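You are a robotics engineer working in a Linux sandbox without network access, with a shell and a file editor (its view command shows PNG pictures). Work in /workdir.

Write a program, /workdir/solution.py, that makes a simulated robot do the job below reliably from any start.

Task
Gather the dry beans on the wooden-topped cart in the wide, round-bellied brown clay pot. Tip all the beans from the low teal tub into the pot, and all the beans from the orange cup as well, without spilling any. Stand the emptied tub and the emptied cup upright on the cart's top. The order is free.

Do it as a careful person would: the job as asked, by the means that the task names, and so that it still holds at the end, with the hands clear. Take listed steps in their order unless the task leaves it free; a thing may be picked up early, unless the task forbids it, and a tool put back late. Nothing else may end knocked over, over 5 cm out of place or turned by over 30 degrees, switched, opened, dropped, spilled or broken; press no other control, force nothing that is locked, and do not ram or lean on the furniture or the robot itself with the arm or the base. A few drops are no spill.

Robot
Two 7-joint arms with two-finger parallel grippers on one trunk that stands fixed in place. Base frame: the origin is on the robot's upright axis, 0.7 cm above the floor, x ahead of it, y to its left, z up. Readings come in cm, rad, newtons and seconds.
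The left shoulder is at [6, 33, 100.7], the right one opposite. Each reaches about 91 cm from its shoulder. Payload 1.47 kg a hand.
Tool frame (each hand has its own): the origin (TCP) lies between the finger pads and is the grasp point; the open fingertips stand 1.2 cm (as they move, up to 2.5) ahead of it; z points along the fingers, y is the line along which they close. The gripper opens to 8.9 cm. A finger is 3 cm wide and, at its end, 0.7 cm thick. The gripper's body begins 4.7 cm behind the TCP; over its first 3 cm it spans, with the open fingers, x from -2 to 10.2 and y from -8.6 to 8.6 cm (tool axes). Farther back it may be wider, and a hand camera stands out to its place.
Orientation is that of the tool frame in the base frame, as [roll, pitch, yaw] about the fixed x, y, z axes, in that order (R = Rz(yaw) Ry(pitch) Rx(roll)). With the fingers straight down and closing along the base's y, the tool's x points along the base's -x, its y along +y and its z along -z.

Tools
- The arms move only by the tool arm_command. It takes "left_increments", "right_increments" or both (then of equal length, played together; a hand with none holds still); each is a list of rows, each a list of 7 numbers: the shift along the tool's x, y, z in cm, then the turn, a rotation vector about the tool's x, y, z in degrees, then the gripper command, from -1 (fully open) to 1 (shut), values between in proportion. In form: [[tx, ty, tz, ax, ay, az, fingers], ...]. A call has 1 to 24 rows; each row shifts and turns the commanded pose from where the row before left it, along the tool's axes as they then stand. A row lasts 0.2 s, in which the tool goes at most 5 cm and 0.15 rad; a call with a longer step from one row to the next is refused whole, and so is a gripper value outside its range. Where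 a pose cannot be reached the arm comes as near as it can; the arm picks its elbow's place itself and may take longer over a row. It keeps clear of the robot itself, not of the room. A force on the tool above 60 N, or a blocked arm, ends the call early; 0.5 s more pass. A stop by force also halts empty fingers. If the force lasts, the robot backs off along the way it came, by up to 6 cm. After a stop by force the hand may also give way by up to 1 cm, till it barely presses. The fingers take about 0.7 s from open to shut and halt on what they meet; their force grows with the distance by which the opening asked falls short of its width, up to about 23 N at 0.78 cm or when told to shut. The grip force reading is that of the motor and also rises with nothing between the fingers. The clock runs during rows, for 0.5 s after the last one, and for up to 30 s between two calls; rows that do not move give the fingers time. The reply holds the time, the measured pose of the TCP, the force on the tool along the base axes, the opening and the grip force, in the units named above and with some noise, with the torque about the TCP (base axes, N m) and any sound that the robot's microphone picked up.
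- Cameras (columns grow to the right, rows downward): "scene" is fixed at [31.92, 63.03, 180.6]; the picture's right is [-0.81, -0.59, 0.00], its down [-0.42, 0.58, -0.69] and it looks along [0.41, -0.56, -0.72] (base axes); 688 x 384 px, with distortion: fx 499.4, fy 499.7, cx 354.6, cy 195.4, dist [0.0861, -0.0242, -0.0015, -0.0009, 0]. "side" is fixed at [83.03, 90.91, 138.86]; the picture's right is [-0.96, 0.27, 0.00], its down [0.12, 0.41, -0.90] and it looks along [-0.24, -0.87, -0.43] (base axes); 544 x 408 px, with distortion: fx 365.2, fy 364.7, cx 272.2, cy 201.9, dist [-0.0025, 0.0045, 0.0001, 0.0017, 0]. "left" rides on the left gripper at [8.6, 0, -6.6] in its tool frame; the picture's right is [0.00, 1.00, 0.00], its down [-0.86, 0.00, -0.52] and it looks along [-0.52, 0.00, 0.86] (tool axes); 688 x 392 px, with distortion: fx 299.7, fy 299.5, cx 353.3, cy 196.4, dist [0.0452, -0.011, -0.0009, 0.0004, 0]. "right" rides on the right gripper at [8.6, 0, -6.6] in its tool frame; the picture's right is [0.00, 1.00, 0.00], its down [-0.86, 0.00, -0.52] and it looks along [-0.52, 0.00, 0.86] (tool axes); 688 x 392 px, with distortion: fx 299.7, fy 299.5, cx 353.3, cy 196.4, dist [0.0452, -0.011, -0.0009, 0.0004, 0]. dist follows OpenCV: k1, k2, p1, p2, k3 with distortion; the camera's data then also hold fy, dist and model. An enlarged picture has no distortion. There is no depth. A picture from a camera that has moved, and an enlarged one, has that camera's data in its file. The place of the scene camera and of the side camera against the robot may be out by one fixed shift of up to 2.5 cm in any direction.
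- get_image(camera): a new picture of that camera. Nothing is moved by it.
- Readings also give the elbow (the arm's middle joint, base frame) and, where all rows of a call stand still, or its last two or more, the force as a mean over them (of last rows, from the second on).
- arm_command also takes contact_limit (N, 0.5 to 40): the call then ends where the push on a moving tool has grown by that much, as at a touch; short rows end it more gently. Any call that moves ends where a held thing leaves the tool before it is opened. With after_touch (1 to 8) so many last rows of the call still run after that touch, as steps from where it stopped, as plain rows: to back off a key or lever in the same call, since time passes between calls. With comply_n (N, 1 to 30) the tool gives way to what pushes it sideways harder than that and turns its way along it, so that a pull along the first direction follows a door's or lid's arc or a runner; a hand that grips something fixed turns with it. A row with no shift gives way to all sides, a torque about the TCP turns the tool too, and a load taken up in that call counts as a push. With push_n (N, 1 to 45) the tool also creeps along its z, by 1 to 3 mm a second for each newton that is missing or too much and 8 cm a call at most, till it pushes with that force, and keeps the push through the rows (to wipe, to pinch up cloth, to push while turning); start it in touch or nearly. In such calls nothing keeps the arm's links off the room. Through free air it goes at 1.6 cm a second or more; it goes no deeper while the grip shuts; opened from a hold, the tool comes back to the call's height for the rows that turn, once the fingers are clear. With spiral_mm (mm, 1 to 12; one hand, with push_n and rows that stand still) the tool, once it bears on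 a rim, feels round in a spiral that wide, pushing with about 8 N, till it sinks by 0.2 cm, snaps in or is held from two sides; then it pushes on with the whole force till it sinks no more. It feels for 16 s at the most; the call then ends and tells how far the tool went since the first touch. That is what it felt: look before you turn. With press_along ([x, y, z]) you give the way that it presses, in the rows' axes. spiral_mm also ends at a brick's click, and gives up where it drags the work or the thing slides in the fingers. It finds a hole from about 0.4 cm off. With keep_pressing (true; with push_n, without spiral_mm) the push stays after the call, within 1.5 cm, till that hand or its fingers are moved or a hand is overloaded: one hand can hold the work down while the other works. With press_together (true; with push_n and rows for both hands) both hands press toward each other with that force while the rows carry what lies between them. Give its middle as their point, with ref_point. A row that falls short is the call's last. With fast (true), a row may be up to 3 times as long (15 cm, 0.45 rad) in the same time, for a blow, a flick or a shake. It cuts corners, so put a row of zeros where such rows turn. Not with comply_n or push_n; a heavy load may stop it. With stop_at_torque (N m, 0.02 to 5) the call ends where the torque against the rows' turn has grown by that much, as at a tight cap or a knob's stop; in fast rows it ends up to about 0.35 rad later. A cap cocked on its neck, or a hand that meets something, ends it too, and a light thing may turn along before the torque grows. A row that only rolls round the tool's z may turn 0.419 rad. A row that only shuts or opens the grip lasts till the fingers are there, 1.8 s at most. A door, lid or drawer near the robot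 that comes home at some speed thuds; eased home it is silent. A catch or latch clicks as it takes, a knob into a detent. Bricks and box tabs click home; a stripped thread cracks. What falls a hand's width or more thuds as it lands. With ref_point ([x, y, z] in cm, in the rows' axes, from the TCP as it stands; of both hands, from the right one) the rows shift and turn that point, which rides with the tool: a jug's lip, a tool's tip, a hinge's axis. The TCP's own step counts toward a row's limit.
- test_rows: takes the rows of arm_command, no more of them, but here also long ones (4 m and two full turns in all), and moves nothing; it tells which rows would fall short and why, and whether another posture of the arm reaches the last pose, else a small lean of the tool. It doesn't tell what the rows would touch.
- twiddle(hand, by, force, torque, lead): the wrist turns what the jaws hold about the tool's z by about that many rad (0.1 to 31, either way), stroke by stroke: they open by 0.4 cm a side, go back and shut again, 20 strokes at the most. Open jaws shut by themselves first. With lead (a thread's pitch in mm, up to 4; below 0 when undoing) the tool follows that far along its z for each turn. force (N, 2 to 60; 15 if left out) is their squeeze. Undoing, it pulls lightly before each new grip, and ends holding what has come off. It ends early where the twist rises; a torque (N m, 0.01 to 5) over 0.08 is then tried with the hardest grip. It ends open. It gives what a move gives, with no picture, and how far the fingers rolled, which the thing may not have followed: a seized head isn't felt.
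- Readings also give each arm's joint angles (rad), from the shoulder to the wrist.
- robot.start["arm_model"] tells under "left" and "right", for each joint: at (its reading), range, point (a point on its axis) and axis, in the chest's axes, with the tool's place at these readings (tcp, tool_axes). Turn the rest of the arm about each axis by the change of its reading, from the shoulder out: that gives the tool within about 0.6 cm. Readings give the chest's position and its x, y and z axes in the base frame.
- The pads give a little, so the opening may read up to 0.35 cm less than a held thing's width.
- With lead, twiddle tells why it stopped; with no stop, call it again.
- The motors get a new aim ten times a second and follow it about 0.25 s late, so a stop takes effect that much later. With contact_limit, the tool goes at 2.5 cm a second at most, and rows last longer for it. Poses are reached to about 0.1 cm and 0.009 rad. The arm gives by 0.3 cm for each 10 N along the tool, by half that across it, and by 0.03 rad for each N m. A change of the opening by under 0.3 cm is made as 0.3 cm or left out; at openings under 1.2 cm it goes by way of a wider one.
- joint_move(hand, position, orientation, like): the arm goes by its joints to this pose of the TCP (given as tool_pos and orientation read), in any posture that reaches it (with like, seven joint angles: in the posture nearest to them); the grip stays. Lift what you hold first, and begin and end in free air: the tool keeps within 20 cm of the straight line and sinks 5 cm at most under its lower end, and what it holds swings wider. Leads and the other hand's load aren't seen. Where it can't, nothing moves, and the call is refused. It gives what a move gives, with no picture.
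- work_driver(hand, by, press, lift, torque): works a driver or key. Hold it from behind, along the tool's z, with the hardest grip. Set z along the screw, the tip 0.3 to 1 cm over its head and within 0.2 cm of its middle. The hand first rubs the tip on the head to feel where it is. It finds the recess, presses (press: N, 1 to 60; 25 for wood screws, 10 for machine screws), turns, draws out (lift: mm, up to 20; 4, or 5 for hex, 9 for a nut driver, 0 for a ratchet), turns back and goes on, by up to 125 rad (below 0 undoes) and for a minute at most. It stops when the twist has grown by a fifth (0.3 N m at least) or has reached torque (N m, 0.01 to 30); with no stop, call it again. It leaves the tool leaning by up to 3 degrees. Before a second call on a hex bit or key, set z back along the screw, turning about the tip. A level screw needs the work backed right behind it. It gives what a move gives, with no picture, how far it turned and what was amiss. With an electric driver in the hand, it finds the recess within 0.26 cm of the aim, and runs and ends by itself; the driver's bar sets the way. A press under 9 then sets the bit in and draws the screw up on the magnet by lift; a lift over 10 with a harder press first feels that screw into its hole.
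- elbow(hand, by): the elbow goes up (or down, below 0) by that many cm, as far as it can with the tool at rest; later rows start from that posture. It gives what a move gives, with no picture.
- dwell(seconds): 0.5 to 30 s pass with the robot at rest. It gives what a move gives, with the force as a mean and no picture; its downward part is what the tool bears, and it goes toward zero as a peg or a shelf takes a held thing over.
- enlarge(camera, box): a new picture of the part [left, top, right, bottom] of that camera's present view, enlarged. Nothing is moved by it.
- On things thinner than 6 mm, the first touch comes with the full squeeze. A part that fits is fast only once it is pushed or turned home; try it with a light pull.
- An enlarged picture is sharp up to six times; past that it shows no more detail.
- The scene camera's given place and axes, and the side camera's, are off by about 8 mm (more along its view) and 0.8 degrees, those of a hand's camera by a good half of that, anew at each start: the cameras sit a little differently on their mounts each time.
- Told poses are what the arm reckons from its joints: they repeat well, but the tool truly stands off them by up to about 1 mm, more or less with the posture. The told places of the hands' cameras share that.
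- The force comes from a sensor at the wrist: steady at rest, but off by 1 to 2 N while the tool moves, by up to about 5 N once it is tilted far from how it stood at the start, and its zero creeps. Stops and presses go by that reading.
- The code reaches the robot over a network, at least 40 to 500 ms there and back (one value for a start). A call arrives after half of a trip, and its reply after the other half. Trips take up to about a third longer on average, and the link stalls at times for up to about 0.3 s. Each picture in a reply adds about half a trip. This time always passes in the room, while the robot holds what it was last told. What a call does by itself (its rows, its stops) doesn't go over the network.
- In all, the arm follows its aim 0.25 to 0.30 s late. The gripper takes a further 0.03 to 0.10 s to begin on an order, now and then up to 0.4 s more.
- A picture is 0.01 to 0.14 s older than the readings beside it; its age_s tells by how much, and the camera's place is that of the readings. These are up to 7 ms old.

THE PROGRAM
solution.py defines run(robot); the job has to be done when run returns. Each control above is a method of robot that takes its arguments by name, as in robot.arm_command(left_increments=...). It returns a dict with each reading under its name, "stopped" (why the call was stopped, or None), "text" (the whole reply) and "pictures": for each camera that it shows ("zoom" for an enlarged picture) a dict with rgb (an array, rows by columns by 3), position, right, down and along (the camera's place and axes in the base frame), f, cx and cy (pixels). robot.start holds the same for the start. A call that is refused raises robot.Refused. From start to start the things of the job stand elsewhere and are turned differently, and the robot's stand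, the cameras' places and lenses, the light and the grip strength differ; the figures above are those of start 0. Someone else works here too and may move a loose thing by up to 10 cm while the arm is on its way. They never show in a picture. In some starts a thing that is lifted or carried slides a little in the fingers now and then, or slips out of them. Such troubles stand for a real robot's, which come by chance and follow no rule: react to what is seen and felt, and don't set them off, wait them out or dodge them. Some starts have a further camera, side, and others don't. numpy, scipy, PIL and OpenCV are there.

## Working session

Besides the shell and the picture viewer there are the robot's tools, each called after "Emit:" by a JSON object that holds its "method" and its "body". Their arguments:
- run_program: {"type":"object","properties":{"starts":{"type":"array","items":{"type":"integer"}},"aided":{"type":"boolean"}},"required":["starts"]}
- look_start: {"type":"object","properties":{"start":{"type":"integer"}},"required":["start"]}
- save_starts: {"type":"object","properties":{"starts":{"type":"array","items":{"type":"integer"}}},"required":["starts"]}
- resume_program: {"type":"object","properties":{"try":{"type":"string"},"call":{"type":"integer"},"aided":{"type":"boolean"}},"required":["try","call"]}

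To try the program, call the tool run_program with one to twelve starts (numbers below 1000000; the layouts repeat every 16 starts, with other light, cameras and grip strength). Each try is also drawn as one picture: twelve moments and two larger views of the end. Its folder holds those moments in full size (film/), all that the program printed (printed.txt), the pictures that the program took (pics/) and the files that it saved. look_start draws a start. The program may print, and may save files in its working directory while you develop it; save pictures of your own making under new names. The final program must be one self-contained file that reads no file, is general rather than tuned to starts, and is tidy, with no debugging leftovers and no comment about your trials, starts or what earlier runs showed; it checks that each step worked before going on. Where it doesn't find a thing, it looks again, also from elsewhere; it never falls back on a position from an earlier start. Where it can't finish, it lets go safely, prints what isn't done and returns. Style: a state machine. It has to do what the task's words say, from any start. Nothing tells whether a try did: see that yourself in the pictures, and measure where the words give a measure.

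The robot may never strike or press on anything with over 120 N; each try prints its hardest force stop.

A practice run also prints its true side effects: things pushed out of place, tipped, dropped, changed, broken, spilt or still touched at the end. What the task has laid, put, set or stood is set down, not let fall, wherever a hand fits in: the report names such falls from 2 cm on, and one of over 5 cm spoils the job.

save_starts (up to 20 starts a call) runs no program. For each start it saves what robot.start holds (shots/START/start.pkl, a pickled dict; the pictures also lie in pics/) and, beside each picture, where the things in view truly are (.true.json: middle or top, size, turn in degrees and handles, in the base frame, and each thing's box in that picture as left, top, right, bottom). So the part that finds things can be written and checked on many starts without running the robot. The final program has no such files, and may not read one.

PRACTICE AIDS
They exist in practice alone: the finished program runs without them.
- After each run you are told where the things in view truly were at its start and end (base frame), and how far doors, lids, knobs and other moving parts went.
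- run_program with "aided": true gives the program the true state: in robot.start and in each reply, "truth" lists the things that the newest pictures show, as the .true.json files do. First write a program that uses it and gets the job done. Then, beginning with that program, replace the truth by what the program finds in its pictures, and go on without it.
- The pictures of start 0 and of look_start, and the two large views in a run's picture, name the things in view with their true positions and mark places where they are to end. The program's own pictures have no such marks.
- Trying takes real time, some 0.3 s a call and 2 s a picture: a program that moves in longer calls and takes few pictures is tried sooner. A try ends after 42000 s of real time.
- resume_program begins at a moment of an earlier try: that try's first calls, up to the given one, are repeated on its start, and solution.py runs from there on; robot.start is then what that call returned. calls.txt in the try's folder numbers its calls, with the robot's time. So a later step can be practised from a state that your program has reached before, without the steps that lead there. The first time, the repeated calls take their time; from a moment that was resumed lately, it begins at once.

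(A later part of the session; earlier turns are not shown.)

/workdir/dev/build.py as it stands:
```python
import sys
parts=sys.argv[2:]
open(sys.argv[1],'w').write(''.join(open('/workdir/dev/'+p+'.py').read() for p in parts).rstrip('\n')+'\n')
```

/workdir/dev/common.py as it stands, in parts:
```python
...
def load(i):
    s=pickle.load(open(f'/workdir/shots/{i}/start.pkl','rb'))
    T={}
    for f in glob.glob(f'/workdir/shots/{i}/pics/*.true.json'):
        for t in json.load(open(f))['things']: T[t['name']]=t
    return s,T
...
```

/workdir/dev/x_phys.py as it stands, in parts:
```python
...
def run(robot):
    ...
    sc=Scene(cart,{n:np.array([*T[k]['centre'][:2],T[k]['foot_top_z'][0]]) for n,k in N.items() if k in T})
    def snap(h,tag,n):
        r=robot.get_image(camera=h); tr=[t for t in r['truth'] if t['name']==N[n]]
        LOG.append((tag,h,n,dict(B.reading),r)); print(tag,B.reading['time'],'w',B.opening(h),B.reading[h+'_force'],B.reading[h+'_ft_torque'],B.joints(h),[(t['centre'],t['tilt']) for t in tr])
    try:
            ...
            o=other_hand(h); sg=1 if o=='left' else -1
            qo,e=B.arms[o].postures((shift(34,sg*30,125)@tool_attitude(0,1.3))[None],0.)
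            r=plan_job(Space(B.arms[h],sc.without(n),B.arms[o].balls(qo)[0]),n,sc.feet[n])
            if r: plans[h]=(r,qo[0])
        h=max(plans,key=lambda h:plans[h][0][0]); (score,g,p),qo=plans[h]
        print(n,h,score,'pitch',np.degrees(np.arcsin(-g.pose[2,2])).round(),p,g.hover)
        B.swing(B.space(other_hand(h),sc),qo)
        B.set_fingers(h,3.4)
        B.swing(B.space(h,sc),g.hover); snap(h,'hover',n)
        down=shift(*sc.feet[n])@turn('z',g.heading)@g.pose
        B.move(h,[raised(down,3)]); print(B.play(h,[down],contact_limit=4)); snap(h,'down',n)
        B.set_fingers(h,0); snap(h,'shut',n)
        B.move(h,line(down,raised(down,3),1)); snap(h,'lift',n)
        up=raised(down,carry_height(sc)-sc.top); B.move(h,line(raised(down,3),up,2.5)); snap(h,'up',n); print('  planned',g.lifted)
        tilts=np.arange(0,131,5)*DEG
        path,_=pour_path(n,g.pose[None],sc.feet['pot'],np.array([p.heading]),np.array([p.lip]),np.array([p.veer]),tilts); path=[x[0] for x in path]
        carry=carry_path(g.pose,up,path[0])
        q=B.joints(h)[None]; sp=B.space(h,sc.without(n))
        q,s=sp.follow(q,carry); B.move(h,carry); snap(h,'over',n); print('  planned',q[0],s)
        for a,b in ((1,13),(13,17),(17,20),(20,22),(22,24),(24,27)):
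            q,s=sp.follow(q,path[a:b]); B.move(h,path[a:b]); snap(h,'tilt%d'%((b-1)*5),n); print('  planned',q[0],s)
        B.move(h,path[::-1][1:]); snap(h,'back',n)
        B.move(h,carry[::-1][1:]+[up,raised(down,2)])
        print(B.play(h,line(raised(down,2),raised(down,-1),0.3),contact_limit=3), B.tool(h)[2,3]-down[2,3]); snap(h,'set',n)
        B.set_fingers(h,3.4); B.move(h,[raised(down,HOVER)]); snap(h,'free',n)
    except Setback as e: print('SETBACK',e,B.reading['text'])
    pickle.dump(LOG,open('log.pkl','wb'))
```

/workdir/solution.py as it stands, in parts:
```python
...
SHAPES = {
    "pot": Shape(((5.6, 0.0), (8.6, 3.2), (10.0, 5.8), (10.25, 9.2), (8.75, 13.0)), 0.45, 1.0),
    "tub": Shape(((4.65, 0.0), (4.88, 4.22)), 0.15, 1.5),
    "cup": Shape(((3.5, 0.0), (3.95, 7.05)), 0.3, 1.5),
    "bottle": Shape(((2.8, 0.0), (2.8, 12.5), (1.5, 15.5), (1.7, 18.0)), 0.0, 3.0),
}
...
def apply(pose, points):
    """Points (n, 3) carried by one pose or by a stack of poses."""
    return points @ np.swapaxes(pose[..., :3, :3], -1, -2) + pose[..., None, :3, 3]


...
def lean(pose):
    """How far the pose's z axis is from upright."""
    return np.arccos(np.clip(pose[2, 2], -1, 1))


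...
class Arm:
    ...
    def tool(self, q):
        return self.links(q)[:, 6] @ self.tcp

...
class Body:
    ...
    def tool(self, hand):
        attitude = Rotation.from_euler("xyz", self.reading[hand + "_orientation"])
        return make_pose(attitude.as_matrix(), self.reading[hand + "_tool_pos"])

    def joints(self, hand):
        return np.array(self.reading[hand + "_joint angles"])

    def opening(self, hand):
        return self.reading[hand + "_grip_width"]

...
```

Emit:
{"method": "run_program", "body": {"starts": [6,8], "aided": true}}

```text
start 6: the program ran to its end; ended at 116 s after 76 calls; force stops 0; side effects: none; picture: runs/005_start6/film.png
truly, at the start (base frame, cm): bean cup middle [41.9, -8.0, 89.5], turned 108.0 degrees; clay pot middle [67.3, -8.5, 92.4], turned -51.0 degrees; white cart top top [71.3, -32.3, 85.9], turned -50.0 degrees; small tub middle [58.6, -32.1, 88.1], turned 102.0 degrees
truly, at the end (base frame, cm): bean cup middle [42.1, -7.8, 89.5], turned 110.0 degrees; clay pot middle [67.3, -8.5, 92.4], turned -51.0 degrees; white cart top top [71.3, -32.3, 85.9], turned -50.0 degrees; small tub middle [59.1, -31.8, 88.1], turned 106.0 degrees; white cart drawer middle [56.5, -23.8, 72.8], slid to 0.0 (shut 0.0, open 26.5)
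truly, parts that move: white cart drawer slides from 0 (shut) to 265 (open) mm: 0 at the start, 0 to 0 on the way, 0 at the end
.01] [ 0.83 -0.36  0.02  2.4  -0.65  0.79  1.15] [([41.9, -8.0, 89.5], 0)]
None
down 73.5 w 3.38 [-0.2, -0.2, 0.0] [0.03, -0.02, 0.01] [ 0.74 -0.22  0.06  2.52 -0.85  0.57  1.37] [([41.9, -8.0, 89.5], 0)]
shut 75.5 w 0.94 [0.2, 0.2, 0.2] [0.08, 0.03, 0.01] [ 0.75 -0.22  0.06  2.52 -0.85  0.57  1.37] [([42.0, -7.7, 89.5], 0)]
lift 77.5 w 0.94 [0.2, -0.1, -2.5] [0.1, 0.01, 0.0] [ 0.77 -0.28  0.06  2.49 -0.77  0.64  1.28] [([42.0, -7.7, 92.4], 1)]
up 79.8 w 0.94 [0.0, -0.1, -2.3] [0.09, 0.0, -0.01] [ 0.85 -0.4   0.02  2.26 -0.57  0.94  1.03] [([42.0, -7.8, 104.9], 0)]
  planned [ 0.89 -0.4  -0.01  2.26 -0.58  0.95  1.04]
over 83.1 w 0.94 [0.2, 0.0, -2.1] [0.09, 0.04, -0.01] [ 0.7   0.27 -0.1   1.56 -0.4   0.82  0.67] [([64.8, -2.8, 104.9], 0)]
  planned [ 0.74  0.27 -0.15  1.56 -0.39  0.82  0.66] [4.]
tilt60 86.9 w 0.94 [-1.7, 1.0, -3.1] [-0.05, -0.21, -0.21] [0.19 0.3  0.08 1.52 0.9  1.   0.04] [([64.2, -2.1, 106.3], 59)]
  planned [0.23 0.3  0.03 1.52 0.93 1.01 0.03] [4.]
tilt80 88.9 w 0.94 [-1.6, 1.0, -3.0] [-0.05, -0.13, -0.22] [ 0.03  0.4   0.12  1.53  1.23  1.18 -0.09] [([64.7, -3.0, 105.5], 79)]
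  planned [ 0.08  0.4   0.06  1.53  1.25  1.19 -0.09] [4.]
tilt95 90.8 w 0.94 [-1.7, 1.2, -2.9] [-0.04, -0.08, -0.26] [-0.03  0.5   0.1   1.52  1.43  1.34 -0.12] [([65.2, -3.9, 105.6], 94)]
  planned [-0.02  0.49  0.09  1.52  1.44  1.34 -0.12] [2.85]
tilt105 92.5 w 0.94 [-2.0, 1.5, -2.8] [0.0, -0.04, -0.3] [-0.09  0.56  0.13  1.51  1.54  1.44 -0.11] [([65.5, -4.5, 106.2], 104)]
  planned [-0.08  0.56  0.12  1.52  1.54  1.44 -0.11] [1.89]
tilt115 94.2 w 0.94 [-2.0, 1.4, -2.6] [0.06, 0.01, -0.3] [-0.14  0.63  0.17  1.51  1.63  1.52 -0.08] [([66.0, -5.3, 107.1], 114)]
  planned [-0.13  0.63  0.15  1.52  1.64  1.52 -0.09] [1.5]
tilt130 96.3 w 0.94 [-1.8, 1.1, -2.9] [0.12, 0.06, -0.28] [-0.21  0.68  0.24  1.53  1.79  1.61 -0.02] [([66.6, -6.5, 110.5], 129)]
  planned [-0.19  0.68  0.22  1.53  1.79  1.62 -0.01] [1.5]
back 104.0 w 0.94 [-0.2, 0.1, -1.7] [0.04, -0.02, -0.03] [ 0.7   0.27 -0.11  1.57 -0.4   0.81  0.66] [([64.7, -3.0, 105.0], 1)]
stopped in row 9 (right hand): the force on the tool changed by as much as was asked; the commanded pose now lies on the row's line, as far along as the tool got 0.0576616388814557
set 111.2 w 0.94 [-0.5, 0.2, 0.1] [0.09, 0.0, -0.01] [ 0.74 -0.23  0.06  2.52 -0.86  0.56  1.37] [([42.1, -7.8, 89.5], 1)]
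free 115.4 w 3.35 [-0.1, -0.1, -0.2] [0.02, -0.04, -0.01] [ 0.8  -0.37  0.04  2.4  -0.63  0.78  1.11] [([42.1, -7.8, 89.5], 0)]

start 8: the program ran to its end; ended at 84 s after 51 calls; force stops 0; side effects: lotion tipped; picture: runs/005_start8/film.png
truly, at the start (base frame, cm): bean cup middle [87.8, 27.5, 90.1], turned -13.0 degrees; clay pot middle [68.6, 3.2, 93.1], turned -73.0 degrees; white cart top top [76.7, -13.6, 86.6], turned -84.0 degrees; small tub middle [92.1, -35.0, 88.7], turned 116.0 degrees
truly, at the end (base frame, cm): bean cup middle [86.2, 25.5, 90.1], turned -19.0 degrees; clay pot middle [68.6, 3.2, 93.1], turned -73.0 degrees; white cart top top [76.7, -13.6, 86.6], turned -84.0 degrees; small tub middle [91.9, -34.8, 88.7], turned 114.0 degrees; white cart drawer middle [69.0, 1.7, 73.5], slid to 0.0 (shut 0.0, open 26.5)
truly, parts that move: white cart drawer slides from 0 (shut) to 265 (open) mm: 0 at the start, 0 to 0 on the way, 0 at the end; white cart side top drawer slides from 0 (shut) to 265 (open) mm: 0 at the start, 0 to 0 on the way, 0 at the end; white cart side third drawer slides from 0 (shut) to 265 (open) mm: 0 at the start, 0 to 0 on the way, 0 at the end
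 0.78 [-0.1, -0.7, -0.7] [-0.11, -0.01, 0.06] [ 0.36  0.5  -0.13  1.53  1.82  1.05  0.02] [([67.5, 4.3, 107.6], 115)]
  planned [ 0.32  0.5  -0.08  1.53  1.8   1.03  0.02] [3.46]
tilt130 43.5 w 0.78 [0.1, -0.9, -0.6] [-0.15, -0.01, 0.11] [ 0.27  0.58 -0.07  1.54  1.97  1.18  0.08] [([68.3, 3.2, 107.2], 130)]
  planned [ 0.24  0.58 -0.03  1.53  1.95  1.17  0.08] [1.93]
back 50.8 w 0.78 [-0.2, -1.2, -0.7] [0.02, -0.04, 0.12] [ 1.61  0.68 -1.09  1.7   0.04  0.16  0.6 ] [([64.3, 8.9, 104.3], 3)]
stopped in row 9 (right hand): the force on the tool changed by as much as was asked; the commanded pose now lies on the row's line, as far along as the tool got 0.1466940680192721
set 60.8 w 0.78 [0.1, -1.1, 0.4] [-0.01, -0.06, 0.13] [-0.23  1.05  0.42  1.2   0.03 -0.09 -0.51] [([91.9, -34.9, 88.9], 3)]
free 64.1 w 3.35 [-0.3, -1.2, -0.8] [0.01, -0.12, 0.14] [-0.2   0.9   0.37  1.18  0.05  0.07 -0.45] [([91.9, -34.8, 88.7], 0)]
cup left 6.011089661755855 pitch 37.0 Pour(heading=np.float64(-0.18236555854153746), lip=np.float64(1.2217304763960306), veer=np.float64(0.0)) [-0.08  0.68  0.25  1.35  0.16  0.22 -0.46]
hover 75.7 w 3.41 [-0.4, 0.0, 1.0] [0.01, 0.02, 0.0] [-0.08  0.68  0.25  1.35  0.15  0.22 -0.46] [([87.8, 27.5, 90.1], 0)]
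None
down 79.4 w 3.41 [-0.2, 0.4, 0.3] [0.0, 0.01, -0.04] [-0.11  0.81  0.31  1.43  0.15  0.03 -0.52] [([87.8, 27.5, 90.1], 0)]
shut 81.4 w 0.93 [-0.5, -0.2, 0.9] [0.05, 0.08, -0.02] [-0.12  0.81  0.31  1.42  0.16  0.03 -0.52] [([87.8, 27.5, 90.1], 0)]
SETBACK the left arm stopped: stopped in row 3 (left hand): the held thing left the tool; the commanded pose is now the measured one time: 83.5
left_tool_pos: [86.14, 24.24, 97.3]
left_orientation: [-3.033, -0.918, -0.415]
left_force: [0.2, 0.0, 0.5]
left_ft_torque: [0.04, 0.08, 0.0]
left_grip_width: 0.0
left_finger_force: 19.8
left_joint angles: [-0.098, 0.759, 0.284, 1.407, 0.155, 0.093, -0.492]
left_elbow: [29.81, 33.9, 118.52]
right_tool_pos: [33.99, -30.02, 124.98]
right_orientation: [-3.141, -0.272, 0.002]
right_force: [0.3, -0.4, 0.1]
right_ft_torque: [0.04, 0.05, 0.01]
right_grip_width: 3.35
right_finger_force: 0.0
right_joint angles: [0.117, -0.689, 0.01, 1.874, -0.026, 1.686, 0.117]
right_elbow: [-8.49, -34.6, 126.62]
left joints allow a turn about the tool's z of: [3.316, -4.189]
chest position: [-0.0, -0.01, 100.68]
chest axes: [[1.0, 0.0, 0.0], [0.0, 1.0, 0.0], [0.0, 0.0, 1.0]]
stopped in row 3 (left hand): the held thing left the tool; the commanded pose is now the measured one
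```

```bash
cd /workdir/dev; cat > strip.py <<'EOF'
import sys,pickle,numpy as np,cv2
from PIL import Image
L=pickle.load(open(sys.argv[1]+'/log.pkl','rb'))
ims=[]
for tag,h,n,rd,r in L:
    im=cv2.resize(r['pictures'][h]['rgb'],(400,228),interpolation=cv2.INTER_AREA); cv2.putText(im,tag,(4,14),0,.5,(255,255,0)); ims.append(im)
while len(ims)%4: ims.append(ims[0]*0)
Image.fromarray(np.vstack([np.hstack(ims[k:k+4]) for k in range(0,len(ims),4)])).save('/workdir/pics/a.png')
EOF
python3 strip.py ../runs/005_start6; cut -c1-220 ../runs/005_start6/printed.txt | head -26;  cut -c1-220 ../runs/005_start8/printed.txt | head -18
```

```text
tub right 7.419629697343876 pitch 55.0 Pour(heading=np.float64(0.11853816545438045), lip=np.float64(-1.2217304763960306), veer=np.float64(-0.0)) [ 0.14 -0.17 -0.02  2.39 -0.32  0.33  0.35]
hover 16.7 w 3.38 [-0.1, -0.2, 0.0] [0.02, 0.0, 0.0] [ 0.14 -0.17 -0.03  2.39 -0.32  0.34  0.35] [([58.6, -32.1, 88.1], 0)]
None
down 20.5 w 3.38 [-0.2, -0.3, -0.3] [0.04, -0.05, 0.01] [ 0.04  0.02 -0.    2.45 -0.74  0.09  0.72] [([58.6, -32.1, 88.1], 0)]
shut 22.6 w 0.72 [0.0, 0.1, -0.1] [0.07, -0.06, 0.0] [ 0.04  0.02 -0.    2.45 -0.73  0.08  0.72] [([58.7, -31.8, 88.1], 0)]
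lift 24.5 w 0.72 [-0.2, 0.1, -0.9] [0.04, -0.02, -0.02] [ 0.07 -0.06  0.01  2.45 -0.51  0.16  0.52] [([58.7, -31.8, 91.1], 0)]
up 26.7 w 0.72 [0.1, -0.3, -1.0] [0.08, 0.0, 0.01] [ 0.15 -0.24 -0.02  2.27 -0.23  0.53  0.26] [([58.8, -31.9, 103.7], 0)]
  planned [ 0.08 -0.25  0.05  2.27 -0.2   0.52  0.24]
over 30.3 w 0.72 [-0.3, -0.2, -1.1] [0.06, -0.04, 0.0] [ 0.39  0.32  0.28  1.58 -0.59  0.82  0.83] [([64.4, -2.1, 103.6], 0)]
  planned [ 0.38  0.31  0.3   1.58 -0.6   0.82  0.83] [3.56]
tilt60 34.8 w 0.72 [-1.3, 0.3, -1.5] [0.02, -0.13, -0.13] [-0.18  0.34  0.56  1.53  0.73  0.9   0.13] [([64.6, -2.8, 106.7], 59)]
  planned [-0.2   0.35  0.59  1.53  0.72  0.9   0.14] [4.]
tilt80 37.2 w 0.72 [-1.6, 0.7, -1.9] [0.06, -0.09, -0.21] [-0.33  0.46  0.62  1.51  1.03  1.04  0.01] [([65.4, -4.0, 106.4], 79)]
  planned [-0.36  0.46  0.65  1.52  1.01  1.03  0.02] [4.]
tilt95 39.2 w 0.72 [-1.4, 1.0, -1.9] [0.07, -0.03, -0.22] [-0.42  0.57  0.65  1.5   1.19  1.16 -0.04] [([65.9, -5.3, 106.6], 94)]
  planned [-0.44  0.58  0.69  1.5   1.17  1.14 -0.02] [4.]
tilt105 40.9 w 0.72 [-1.8, 0.7, -1.7] [0.07, 0.01, -0.26] [-0.46  0.66  0.68  1.49  1.28  1.23 -0.04] [([66.3, -6.0, 106.7], 104)]
  planned [-0.49  0.66  0.71  1.49  1.26  1.21 -0.03] [3.69]
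tilt115 42.6 w 0.72 [-1.8, 1.1, -1.5] [0.09, 0.04, -0.28] [-0.5   0.74  0.7   1.48  1.36  1.29 -0.04] [([66.7, -7.0, 106.8], 114)]
  planned [-0.52  0.75  0.74  1.48  1.34  1.27 -0.04] [2.57]
tilt130 44.6 w 0.72 [-1.7, 1.0, -1.5] [0.14, 0.1, -0.27] [-0.55  0.86  0.74  1.48  1.48  1.37 -0.02] [([67.4, -8.2, 107.7], 129)]
  planned [-0.57  0.87  0.78  1.48  1.46  1.35 -0.02] [1.5]
back 51.9 w 0.72 [0.0, -0.2, -0.7] [0.05, -0.02, 0.0] [ 0.43  0.31  0.25  1.58 -0.58  0.82  0.82] [([64.5, -2.0, 103.6], 3)]
stopped in row 8 (right hand): the force on the tool changed by as much as was asked; the commanded pose now lies on the row's line, as far along as the tool got 0.3260651178227363
set 57.6 w 0.68 [0.1, -0.2, -0.3] [0.06, 0.01, 0.01] [ 0.02  0.01  0.03  2.45 -0.69  0.09  0.68] [([59.0, -31.8, 88.4], 5)]
free 60.7 w 3.38 [0.1, -0.2, -0.3] [0.02, -0.01, -0.01] [ 0.09 -0.17  0.02  2.39 -0.29  0.33  0.32] [([59.1, -31.8, 88.1], 0)]
tub right 6.548302019058154 pitch 30.0 Pour(heading=np.float64(0.2626121827248166), lip=np.float64(-1.2217304763960306), veer=np.float64(-0.0)) [-0.18  0.89  0.34  1.18  0.13  0.08 -0.51]
hover 13.2 w 3.41 [-0.1, -1.5, -0.3] [0.02, -0.06, 0.18] [-0.19  0.89  0.35  1.18  0.11  0.08 -0.5 ] [([92.1, -35.0, 88.7], 0)]
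None
down 17.7 w 3.41 [0.0, -1.1, -0.2] [-0.01, -0.06, 0.14] [-0.22  1.05  0.42  1.2   0.09 -0.07 -0.56] [([92.1, -35.0, 88.7], 0)]
shut 19.8 w 0.81 [-0.2, -1.2, 0.0] [0.03, -0.02, 0.15] [-0.21  1.05  0.41  1.2   0.09 -0.08 -0.56] [([92.0, -34.8, 88.7], 0)]
lift 21.9 w 0.81 [0.0, -1.1, -1.2] [0.04, -0.06, 0.13] [-0.21  0.99  0.4   1.21  0.09 -0.03 -0.54] [([91.9, -34.8, 91.9], 0)]
up 24.3 w 0.81 [-0.3, -1.2, -1.0] [0.02, -0.04, 0.13] [-0.16  0.82  0.3   1.1   0.1   0.21 -0.43] [([91.9, -34.9, 104.4], 0)]
  planned [-0.15  0.82  0.29  1.1   0.14  0.22 -0.46]
over 30.1 w 0.78 [-0.6, -0.7, -1.3] [0.01, -0.07, 0.08] [ 1.61  0.69 -1.1   1.7   0.07  0.15  0.58] [([64.4, 8.9, 104.3], 3)]
  planned [ 1.61  0.69 -1.1   1.7   0.06  0.15  0.58] [3.84]
tilt60 33.9 w 0.78 [0.2, -0.5, -1.1] [-0.02, -0.02, 0.08] [ 0.78  0.35 -0.24  1.56  1.    0.43  0.08] [([64.9, 8.2, 107.4], 61)]
  planned [ 0.77  0.35 -0.22  1.56  1.02  0.43  0.07] [4.]
tilt80 36.2 w 0.78 [0.1, -0.7, -1.1] [-0.05, -0.02, 0.07] [ 0.58  0.38 -0.15  1.54  1.4   0.64 -0.06] [([65.7, 7.1, 107.2], 81)]
  planned [ 0.58  0.38 -0.14  1.54  1.38  0.64 -0.04] [4.]
tilt95 38.1 w 0.78 [-0.1, -1.2, -1.4] [-0.02, -0.05, 0.07] [ 0.5   0.42 -0.18  1.52  1.6   0.83 -0.04] [([66.5, 6.0, 107.3], 95)]
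  planned [ 0.46  0.42 -0.12  1.53  1.58  0.81 -0.04] [4.]
tilt105 39.8 w 0.78 [-0.1, -0.5, -1.1] [-0.09, -0.04, 0.04] [ 0.43  0.46 -0.15  1.52  1.72  0.95 -0.01] [([67.0, 5.2, 107.4], 106)]
  planned [ 0.39  0.46 -0.1   1.52  1.7   0.92 -0.02] [4.]
```

View /workdir/pics/a.png

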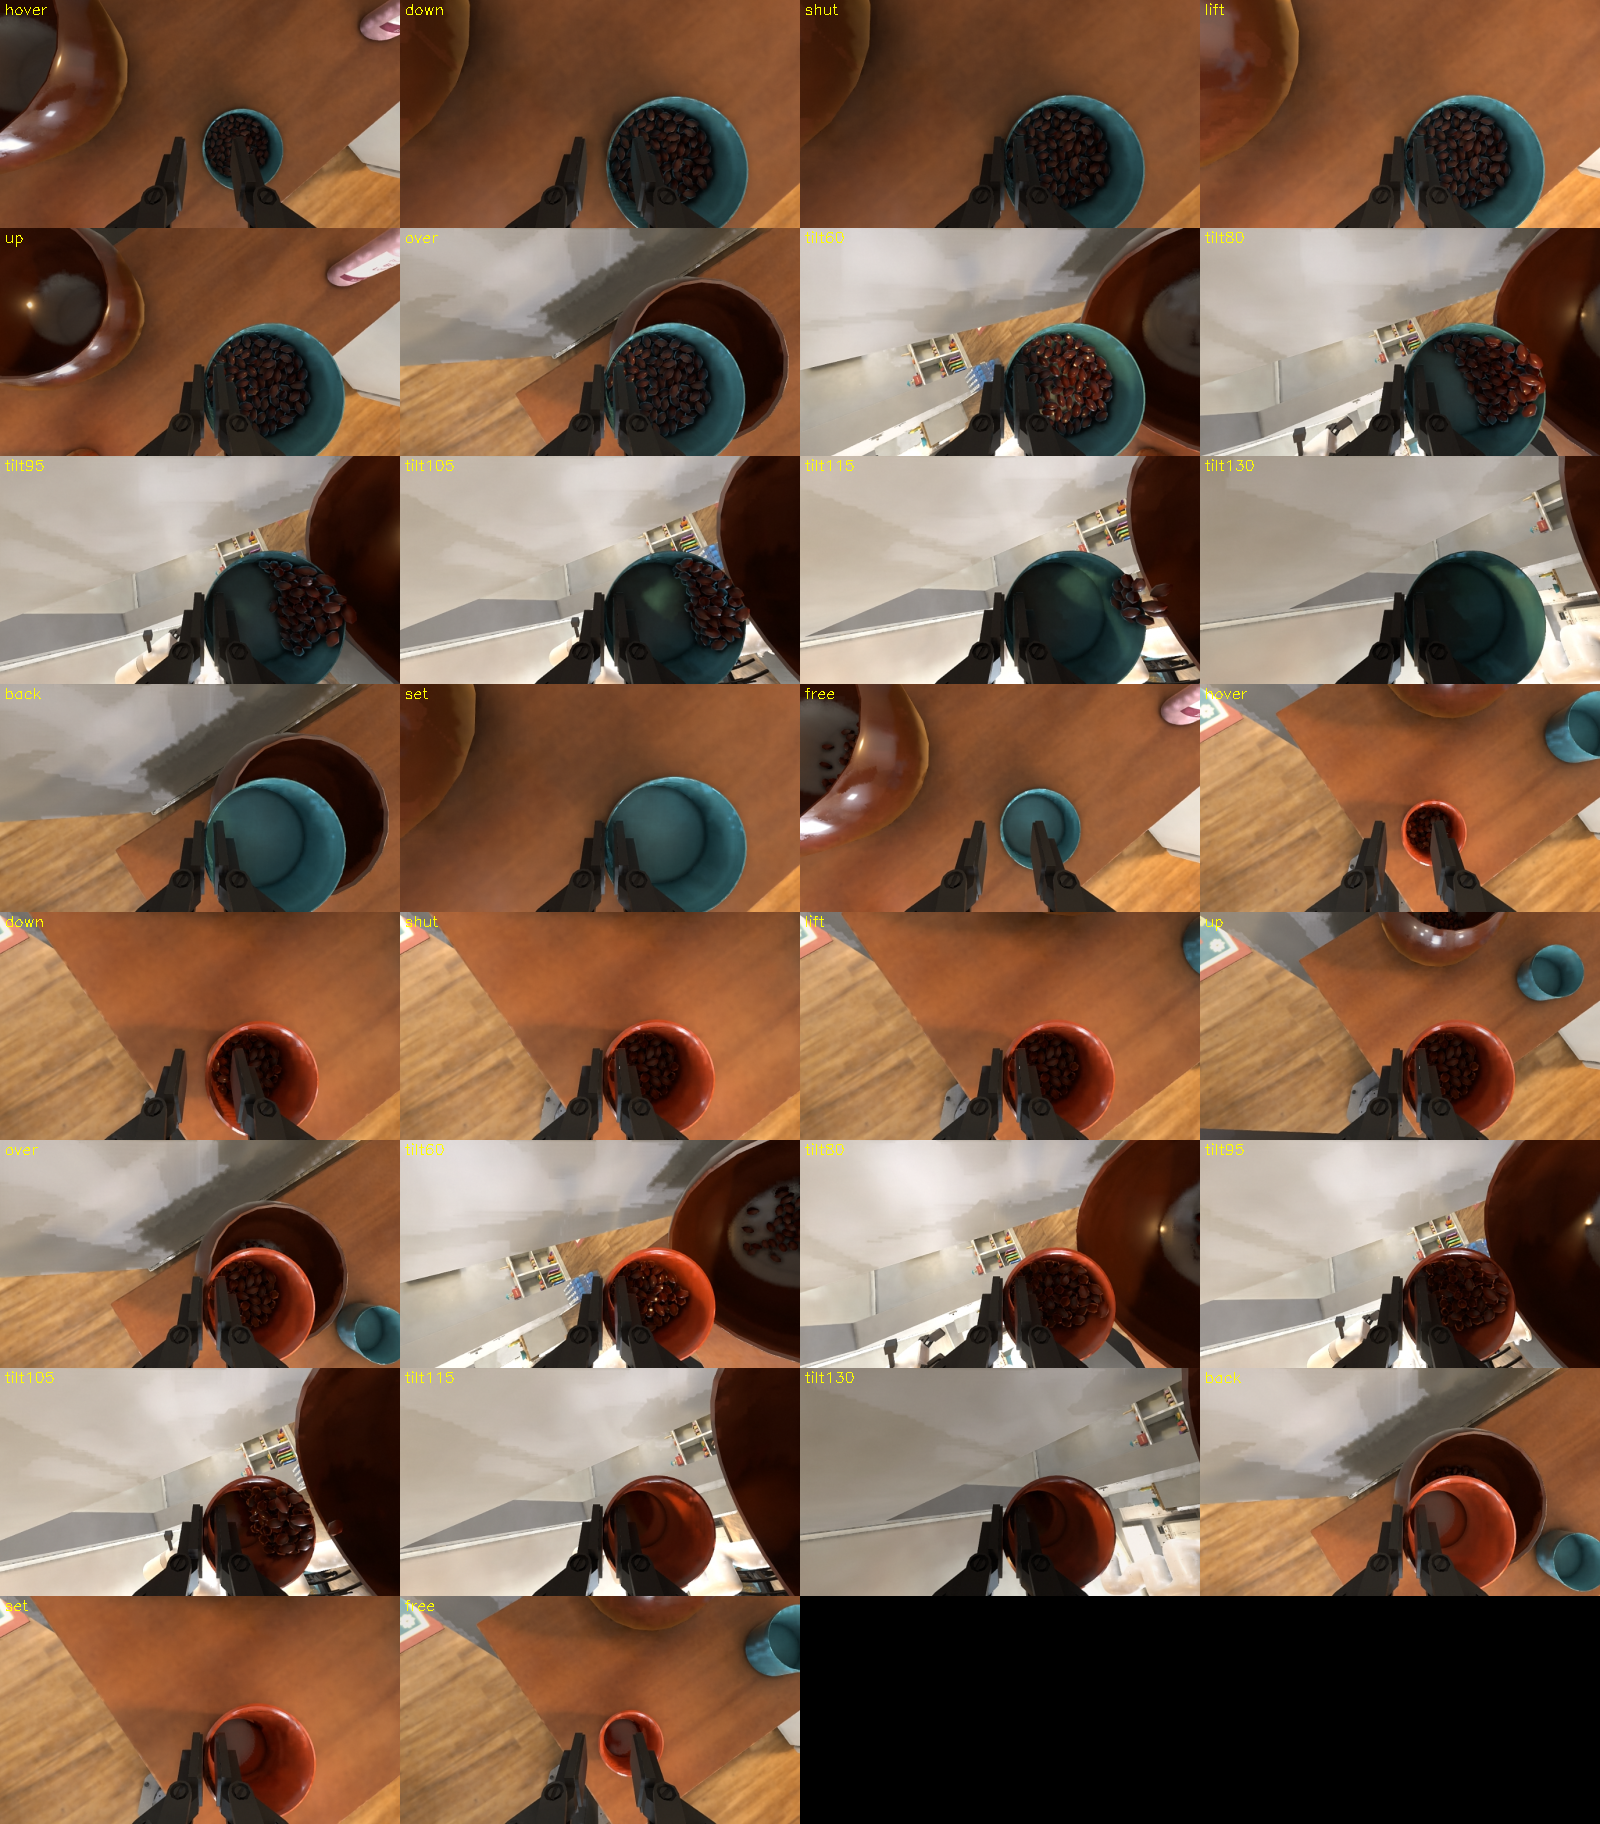

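View /workdir/runs/005_start8/film.png

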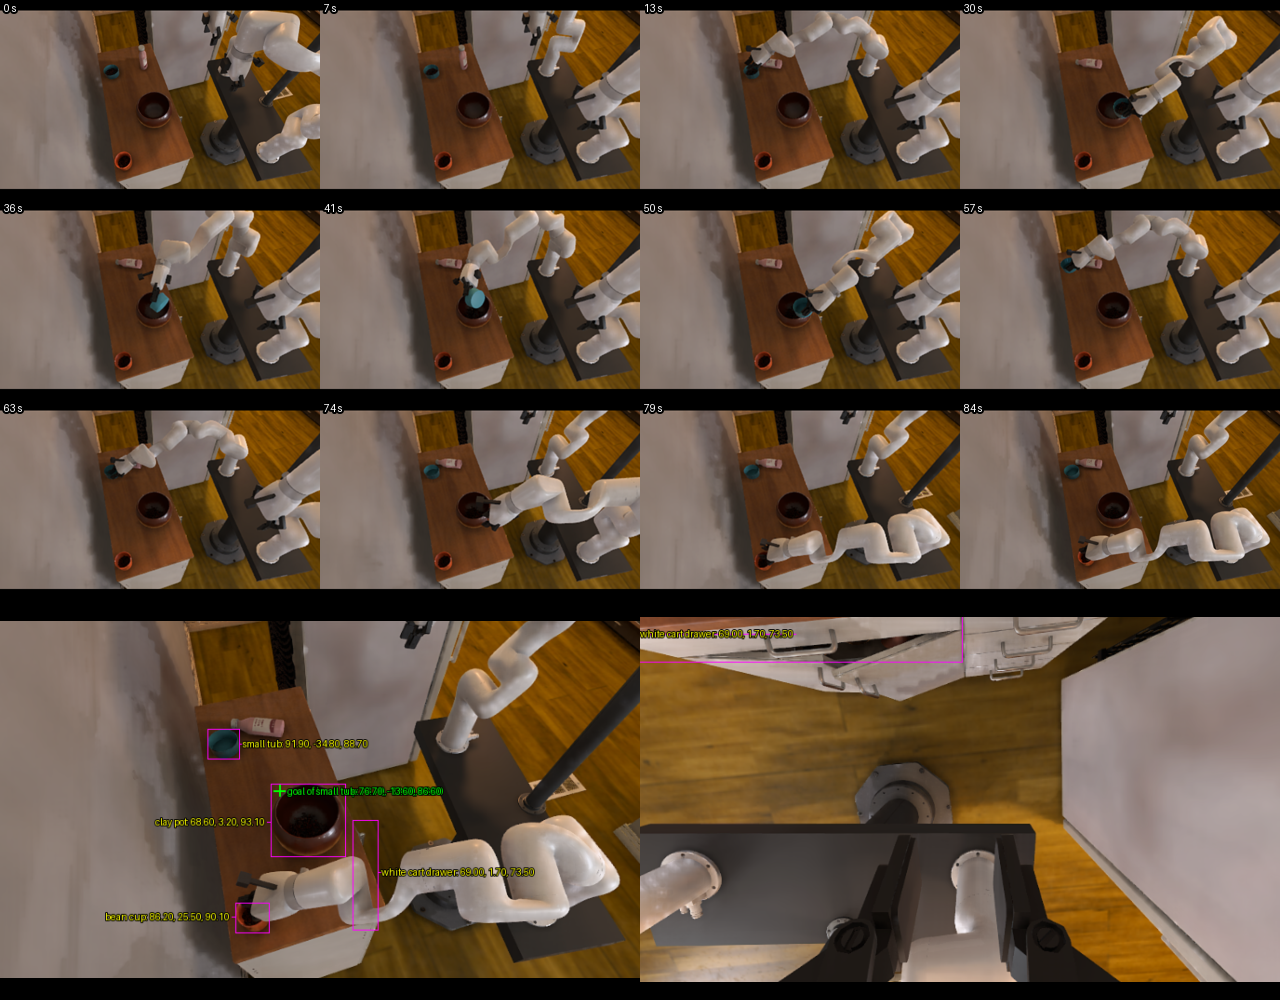

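```bash
cd /workdir/dev && python3 - <<'EOF'
s=open('x_phys.py').read()
s=s.replace("""        LOG.append((tag,h,n,dict(B.reading),r)); print(tag,B.reading['time'],'w',B.opening(h),B.reading[h+'_force'],B.reading[h+'_ft_torque'],B.joints(h),[(t['centre'],t['tilt']) for t in tr])""",
"""        LOG.append((tag,h,n,dict(B.reading),r)); V=B.tool(h)@np.linalg.inv(g.pose)
        print(tag,B.reading['time'],'w',B.opening(h),B.reading[h+'_finger_force'],B.reading[h+'_force'][2],[(apply(np.linalg.inv(V),np.array([t['centre']]))[0]-[0,0,SHAPES[n].height/2],t['tilt'],round(np.degrees(lean(V)))) for t in tr])""")
s=s.replace("; print('  planned',g.lifted)","").replace("; print('  planned',q[0],s)","")
s=s.replace("((1,13),(13,17),(17,20),(20,22),(22,24),(24,27))","((1,17),(17,27))")
s=s.replace("    def snap","""    if 'bottle' not in sc.feet:
        p=robot.start['pictures']['right']; im=cv2.cvtColor(p['rgb'],cv2.COLOR_RGB2HSV)
        if abs(t['top'][0]-76.7)<.2: sc.feet['bottle']=np.array([70.,-43,sc.top])
    def snap""")
s=s.replace("print('SETBACK',e,B.reading['text'])","print('SETBACK',e); snap(h,'lost',n)")
s=s.replace("; snap(h,'hover',n)","").replace("; snap(h,'free',n)","").replace("; snap(h,'down',n)","")
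s=s.replace("    pickle.dump","    print('.'*3000)\n    pickle.dump")
open('x_phys.py','w').write(s)
EOF
python3 build.py ../solution.py p0_head p2_plan p3_body x_phys
```

```text
(no output)
```

Emit:
{"method": "run_program", "body": {"starts": [24,40,1,2,3,4,5,7,9,13], "aided": true}}

```text
start 24: the program ran to its end; ended at 111 s after 55 calls; force stops 0; side effects: none; picture: runs/006_start24/film.png
truly, at the start (base frame, cm): bean cup middle [87.8, 27.5, 90.1], turned -13.0 degrees; clay pot middle [68.6, 3.2, 93.1], turned -73.0 degrees; white cart top top [76.7, -13.6, 86.6], turned -84.0 degrees; small tub middle [92.1, -35.0, 88.7], turned 116.0 degrees
truly, at the end (base frame, cm): bean cup middle [87.9, 27.3, 90.1], turned -15.0 degrees; clay pot middle [68.6, 3.2, 93.1], turned -73.0 degrees; white cart top top [76.7, -13.6, 86.6], turned -84.0 degrees; small tub middle [91.8, -35.1, 88.7], turned 118.0 degrees; white cart drawer middle [69.0, 1.7, 73.5], slid to 0.0 (shut 0.0, open 26.5)
truly, parts that move: white cart side top drawer slides from 0 (shut) to 265 (open) mm: 0 at the start, 0 to 0 on the way, 0 at the end; white cart side third drawer slides from 0 (shut) to 265 (open) mm: 0 at the start, 0 to 0 on the way, 0 at the end; white cart drawer slides from 0 (shut) to 265 (open) mm: 0 at the start, 0 to 0 on the way, 0 at the end
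................................................................................................................................................................................................................................................................................................................................................................................................................................................................................................................................................................................................................................................................................................................................................................................................................................................................................................................................................................................................................................................................................................................................................................................................................................................................................................................................................................................................................................................................................................................................................................................................................................................................................................................................................................................................................................................................................................................................................................................................................................................................................................................................................................................................................................................................................................................................................................................................................................................................................................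...................................................................................................

start 40: the program ran to its end; ended at 95 s after 54 calls; force stops 0; side effects: none; picture: runs/006_start40/film.png
truly, at the start (base frame, cm): bean cup middle [87.8, 27.5, 90.1], turned -13.0 degrees; clay pot middle [68.6, 3.2, 93.1], turned -73.0 degrees; white cart top top [76.7, -13.6, 86.6], turned -84.0 degrees; small tub middle [92.1, -35.0, 88.7], turned 116.0 degrees
truly, at the end (base frame, cm): bean cup middle [87.8, 27.6, 90.1], turned -13.0 degrees; clay pot middle [68.6, 3.2, 93.1], turned -73.0 degrees; white cart top top [76.7, -13.6, 86.6], turned -84.0 degrees; small tub middle [92.3, -35.3, 88.7], turned 111.0 degrees; white cart drawer middle [69.0, 1.7, 73.5], slid to 0.0 (shut 0.0, open 26.5)
truly, parts that move: white cart side top drawer slides from 0 (shut) to 265 (open) mm: 0 at the start, 0 to 0 on the way, 0 at the end; white cart side third drawer slides from 0 (shut) to 265 (open) mm: 0 at the start, 0 to 0 on the way, 0 at the end; white cart drawer slides from 0 (shut) to 265 (open) mm: 0 at the start, 0 to 0 on the way, 0 at the end
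................................................................................................................................................................................................................................................................................................................................................................................................................................................................................................................................................................................................................................................................................................................................................................................................................................................................................................................................................................................................................................................................................................................................................................................................................................................................................................................................................................................................................................................................................................................................................................................................................................................................................................................................................................................................................................................................................................................................................................................................................................................................................................................................................................................................................................................................................................................................................................................................................................................................................................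...................................................................................................

start 1: the program ran to its end; ended at 97 s after 53 calls; force stops 0; side effects: none; picture: runs/006_start1/film.png
truly, at the start (base frame, cm): bean cup middle [45.9, -1.5, 88.9], turned 111.0 degrees; clay pot middle [61.9, 8.8, 91.8], turned 140.0 degrees; white cart top top [75.3, -16.3, 85.3], turned -43.0 degrees; small tub middle [74.2, -32.2, 87.5], turned 5.0 degrees
truly, at the end (base frame, cm): bean cup middle [46.0, -1.2, 88.9], turned 114.0 degrees; clay pot middle [61.9, 8.8, 91.8], turned 140.0 degrees; white cart top top [75.3, -16.3, 85.3], turned -43.0 degrees; small tub middle [74.3, -31.9, 87.5], turned 7.0 degrees; white cart drawer middle [59.4, -9.9, 72.2], slid to 0.0 (shut 0.0, open 26.5)
truly, parts that move: white cart drawer slides from 0 (shut) to 265 (open) mm: 0 at the start, 0 to 0 on the way, 0 at the end; white cart side top drawer slides from 0 (shut) to 265 (open) mm: 0 at the start, 0 to 0 on the way, 0 at the end
.................................................................................................................................................................................................................................................................................................................................................................................................................................................................................................................................................................................................................................................................................................................................................................................................................................................................................................................................................................................................................................................................................................................................................................................................................................................................................................................................................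..................................................................................................................................................................................................................................................................................................................................................................................................................................................................................................................................................................................................................................................................................................................................................................................................................................................................................................................................................................................................................................................................................................................................................................................................................................................

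start 2: the program ran to its end; ended at 87 s after 54 calls; force stops 0; side effects: none; picture: runs/006_start2/film.png
truly, at the start (base frame, cm): bean cup middle [40.2, 2.7, 90.2], turned 121.0 degrees; clay pot middle [72.8, 2.3, 93.1], turned -16.0 degrees; white cart top top [77.9, -13.4, 86.6], turned -40.0 degrees; small tub middle [87.3, -17.8, 88.8], turned 75.0 degrees
truly, at the end (base frame, cm): bean cup middle [40.2, 3.1, 90.2], turned 120.0 degrees; clay pot middle [72.8, 2.3, 93.1], turned -16.0 degrees; white cart top top [77.9, -13.4, 86.6], turned -40.0 degrees; small tub middle [87.3, -17.7, 88.8], turned 75.0 degrees; white cart drawer middle [61.8, -7.7, 73.5], slid to 0.0 (shut 0.0, open 26.5)
truly, parts that move: white cart drawer slides from 0 (shut) to 265 (open) mm: 0 at the start, 0 to 0 on the way, 0 at the end; white cart side top drawer slides from 0 (shut) to 265 (open) mm: 0 at the start, 0 to 0 on the way, 0 at the end; white cart side third drawer slides from 0 (shut) to 265 (open) mm: 0 at the start, 0 to 0 on the way, 0 at the end
.................................................................................................................................................................................................................................................................................................................................................................................................................................................................................................................................................................................................................................................................................................................................................................................................................................................................................................................................................................................................................................................................................................................................................................................................................................................................................................................................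..................................................................................................................................................................................................................................................................................................................................................................................................................................................................................................................................................................................................................................................................................................................................................................................................................................................................................................................................................................................................................................................................................................................................................................................................................................................................

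start 3: the program ran to its end; ended at 91 s after 54 calls; force stops 0; side effects: none; picture: runs/006_start3/film.png
truly, at the start (base frame, cm): bean cup middle [55.3, -2.0, 89.0], turned -52.0 degrees; clay pot middle [71.9, 7.5, 92.0], turned 40.0 degrees; white cart top top [76.6, -13.9, 85.5], turned -43.0 degrees; small tub middle [77.1, -17.5, 87.6], turned -60.0 degrees
truly, at the end (base frame, cm): bean cup middle [55.5, -2.4, 89.0], turned -60.0 degrees; clay pot middle [71.9, 7.5, 92.0], turned 40.0 degrees; white cart top top [76.6, -13.9, 85.5], turned -43.0 degrees; small tub middle [77.1, -17.5, 87.6], turned -56.0 degrees; white cart drawer middle [60.8, -7.5, 72.4], slid to 0.0 (shut 0.0, open 26.5)
truly, parts that move: white cart drawer slides from 0 (shut) to 265 (open) mm: 0 at the start, 0 to 0 on the way, 0 at the end; white cart side top drawer slides from 0 (shut) to 265 (open) mm: 0 at the start, 0 to 0 on the way, 0 at the end
....................................................................................................................................................................................................................................................................................................................................................................................................................................................................................................................................................................................................................................................................................................................................................................................................................................................................................................................................................................................................................................................................................................................................................................................................................................................................................................................................................................................................................................................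...............................................................................................................................................................................................................................................................................................................................................................................................................................................................................................................................................................................................................................................................................................................................................................................................................................................................................................................................................................................................................................................................................................................................................

start 4: the program ran to its end; ended at 88 s after 53 calls; force stops 0; side effects: none; picture: runs/006_start4/film.png
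truly, at the start (base frame, cm): bean cup middle [59.7, 8.9, 88.3], turned -165.0 degrees; clay pot middle [65.2, -22.4, 91.2], turned 151.0 degrees; white cart top top [72.8, -24.5, 84.7], turned -50.0 degrees; small tub middle [74.7, -45.8, 86.9], turned -51.0 degrees
truly, at the end (base frame, cm): bean cup middle [60.0, 8.8, 88.3], turned -168.0 degrees; clay pot middle [65.2, -22.4, 91.2], turned 151.0 degrees; white cart top top [72.8, -24.5, 84.7], turned -50.0 degrees; small tub middle [74.9, -46.0, 86.9], turned -52.0 degrees; white cart drawer middle [57.8, -16.3, 71.6], slid to 0.0 (shut 0.0, open 26.5)
truly, parts that move: white cart side top drawer slides from 0 (shut) to 265 (open) mm: 0 at the start, 0 to 0 on the way, 0 at the end; white cart drawer slides from 0 (shut) to 265 (open) mm: 0 at the start, 0 to 0 on the way, 0 at the end; white cart side third drawer slides from 0 (shut) to 265 (open) mm: 0 at the start, 0 to 0 on the way, 0 at the end
................................................................................................................................................................................................................................................................................................................................................................................................................................................................................................................................................................................................................................................................................................................................................................................................................................................................................................................................................................................................................................................................................................................................................................................................................................................................................................................................................................................................................................................................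...................................................................................................................................................................................................................................................................................................................................................................................................................................................................................................................................................................................................................................................................................................................................................................................................................................................................................................................................................................................................................................................................................................................................

start 5: the program ran to its end; ended at 89 s after 56 calls; force stops 0; side effects: none; picture: runs/006_start5/film.png
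truly, at the start (base frame, cm): bean cup middle [84.1, 16.7, 89.0], turned -93.0 degrees; clay pot middle [77.8, -14.3, 92.0], turned 99.0 degrees; white cart top top [70.6, -12.7, 85.5], turned -92.0 degrees; small tub middle [74.2, -38.6, 87.6], turned -8.0 degrees
truly, at the end (base frame, cm): bean cup middle [84.3, 16.9, 89.0], turned -90.0 degrees; clay pot middle [77.8, -14.3, 92.0], turned 99.0 degrees; small tub middle [74.0, -38.7, 87.6], turned -3.0 degrees; white cart drawer middle [65.0, 3.4, 72.3], slid to 0.0 (shut 0.0, open 26.5)
truly, parts that move: white cart drawer slides from 0 (shut) to 265 (open) mm: 0 at the start, 0 to 0 on the way, 0 at the end; white cart side top drawer slides from 0 (shut) to 265 (open) mm: 48.2 at the start, 48.2 to 48.2 on the way, 48.2 at the end; white cart side third drawer slides from 0 (shut) to 265 (open) mm: 42.2 at the start, 42.2 to 42.2 on the way, 42.2 at the end
............................................................................................................................................................................................................................................................................................................................................................................................................................................................................................................................................................................................................................................................................................................................................................................................................................................................................................................................................................................................................................................................................................................................................................................................................................................................................................................................................................................................................................................................................................................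.......................................................................................................................................................................................................................................................................................................................................................................................................................................................................................................................................................................................................................................................................................................................................................................................................................................................................................................................................................................................................................................................................................

start 7: the program ran to its end; ended at 57 s after 38 calls; force stops 0; side effects: none; picture: runs/006_start7/film.png
truly, at the start (base frame, cm): bean cup middle [68.2, 19.1, 89.2], turned 10.0 degrees; clay pot middle [79.9, -13.9, 92.2], turned -97.0 degrees; white cart top top [83.0, -3.2, 85.7], turned -91.0 degrees; small tub middle [88.9, -32.5, 87.8], turned -179.0 degrees; clip magnet middle [18.5, -55.7, 141.0], turned 179.0 degrees; round magnet middle [11.5, -55.7, 137.5], turned 179.0 degrees
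truly, at the end (base frame, cm): bean cup middle [68.3, 19.1, 89.2], turned 10.0 degrees; clay pot middle [79.9, -13.9, 92.2], turned -97.0 degrees; white cart top top [83.0, -3.2, 85.7], turned -91.0 degrees; small tub middle [88.7, -32.4, 87.8], turned 180.0 degrees; white cart drawer middle [77.2, 13.0, 72.6], slid to 0.0 (shut 0.0, open 26.5)
truly, parts that move: white cart side top drawer slides from 0 (shut) to 265 (open) mm: 0 at the start, 0 to 0 on the way, 0 at the end; white cart side third drawer slides from 0 (shut) to 265 (open) mm: 25 at the start, 25 to 25 on the way, 25 at the end; white cart drawer slides from 0 (shut) to 265 (open) mm: 0 at the start, 0 to 0 on the way, 0 at the end
...................................................................................................................................................................................................................................................................................................................................................................................................................................................................................................................................................................................................................................................................................................................................................................................................................................................................................................................................................................................................................................................................................................................................................................................................................................................................................................................................................................................................................................................................................................................................................................................................................................................................................................................................................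................................................................................................................................................................................................................................................................................................................................................................................................................................................................................................................................................................................................................................................................................................................................................................................................................................................

start 9: the program ran to its end; ended at 96 s after 54 calls; force stops 0; side effects: none; picture: runs/006_start9/film.png
truly, at the start (base frame, cm): bean cup middle [55.8, -21.6, 88.3], turned 149.0 degrees; clay pot middle [75.0, -13.0, 91.3], turned 161.0 degrees; white cart top top [73.2, -26.3, 84.8], turned -50.0 degrees; small tub middle [80.1, -38.1, 86.9], turned 103.0 degrees
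truly, at the end (base frame, cm): bean cup middle [56.0, -21.3, 88.3], turned 153.0 degrees; clay pot middle [75.0, -13.0, 91.3], turned 161.0 degrees; white cart top top [73.2, -26.3, 84.8], turned -50.0 degrees; small tub middle [80.3, -38.2, 86.9], turned 101.0 degrees; white cart drawer middle [58.3, -17.8, 71.7], slid to 0.0 (shut 0.0, open 26.5)
truly, parts that move: white cart side top drawer slides from 0 (shut) to 265 (open) mm: 0 at the start, 0 to 0 on the way, 0 at the end; white cart drawer slides from 0 (shut) to 265 (open) mm: 0 at the start, 0 to 0 on the way, 0 at the end; white cart side third drawer slides from 0 (shut) to 265 (open) mm: 0 at the start, 0 to 0 on the way, 0 at the end
...................................................................................................................................................................................................................................................................................................................................................................................................................................................................................................................................................................................................................................................................................................................................................................................................................................................................................................................................................................................................................................................................................................................................................................................................................................................................................................................................................................................................................................................................................................................................................................................................................................................................................................................................................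................................................................................................................................................................................................................................................................................................................................................................................................................................................................................................................................................................................................................................................................................................................................................................................................................................................

start 13: the program ran to its end; ended at 98 s after 53 calls; force stops 0; side effects: none; picture: runs/006_start13/film.png
truly, at the start (base frame, cm): bean cup middle [61.5, -50.6, 88.3], turned 92.0 degrees; clay pot middle [36.1, -56.5, 91.3], turned -109.0 degrees; white cart top top [46.4, -63.6, 84.8], turned -84.0 degrees; small tub middle [44.3, -81.1, 86.9], turned -57.0 degrees
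truly, at the end (base frame, cm): bean cup middle [61.9, -50.4, 88.3], turned 96.0 degrees; clay pot middle [36.1, -56.5, 91.3], turned -109.0 degrees; white cart top top [46.4, -63.6, 84.8], turned -84.0 degrees; small tub middle [44.6, -81.4, 86.9], turned -53.0 degrees; white cart drawer middle [38.6, -48.4, 71.6], slid to 0.0 (shut 0.0, open 26.5)
truly, parts that move: white cart side top drawer slides from 0 (shut) to 265 (open) mm: 0 at the start, 0 to 0 on the way, 0 at the end; white cart drawer slides from 0 (shut) to 265 (open) mm: 0 at the start, 0 to 0 on the way, 0 at the end; white cart side third drawer slides from 0 (shut) to 265 (open) mm: 0 at the start, 0 to 0 on the way, 0 at the end
...................................................................................................................................................................................................................................................................................................................................................................................................................................................................................................................................................................................................................................................................................................................................................................................................................................................................................................................................................................................................................................................................................................................................................................................................................................................................................................................................................................................................................................................................................................................................................................................................................................................................................................................................................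................................................................................................................................................................................................................................................................................................................................................................................................................................................................................................................................................................................................................................................................................................................................................................................................................................................
```

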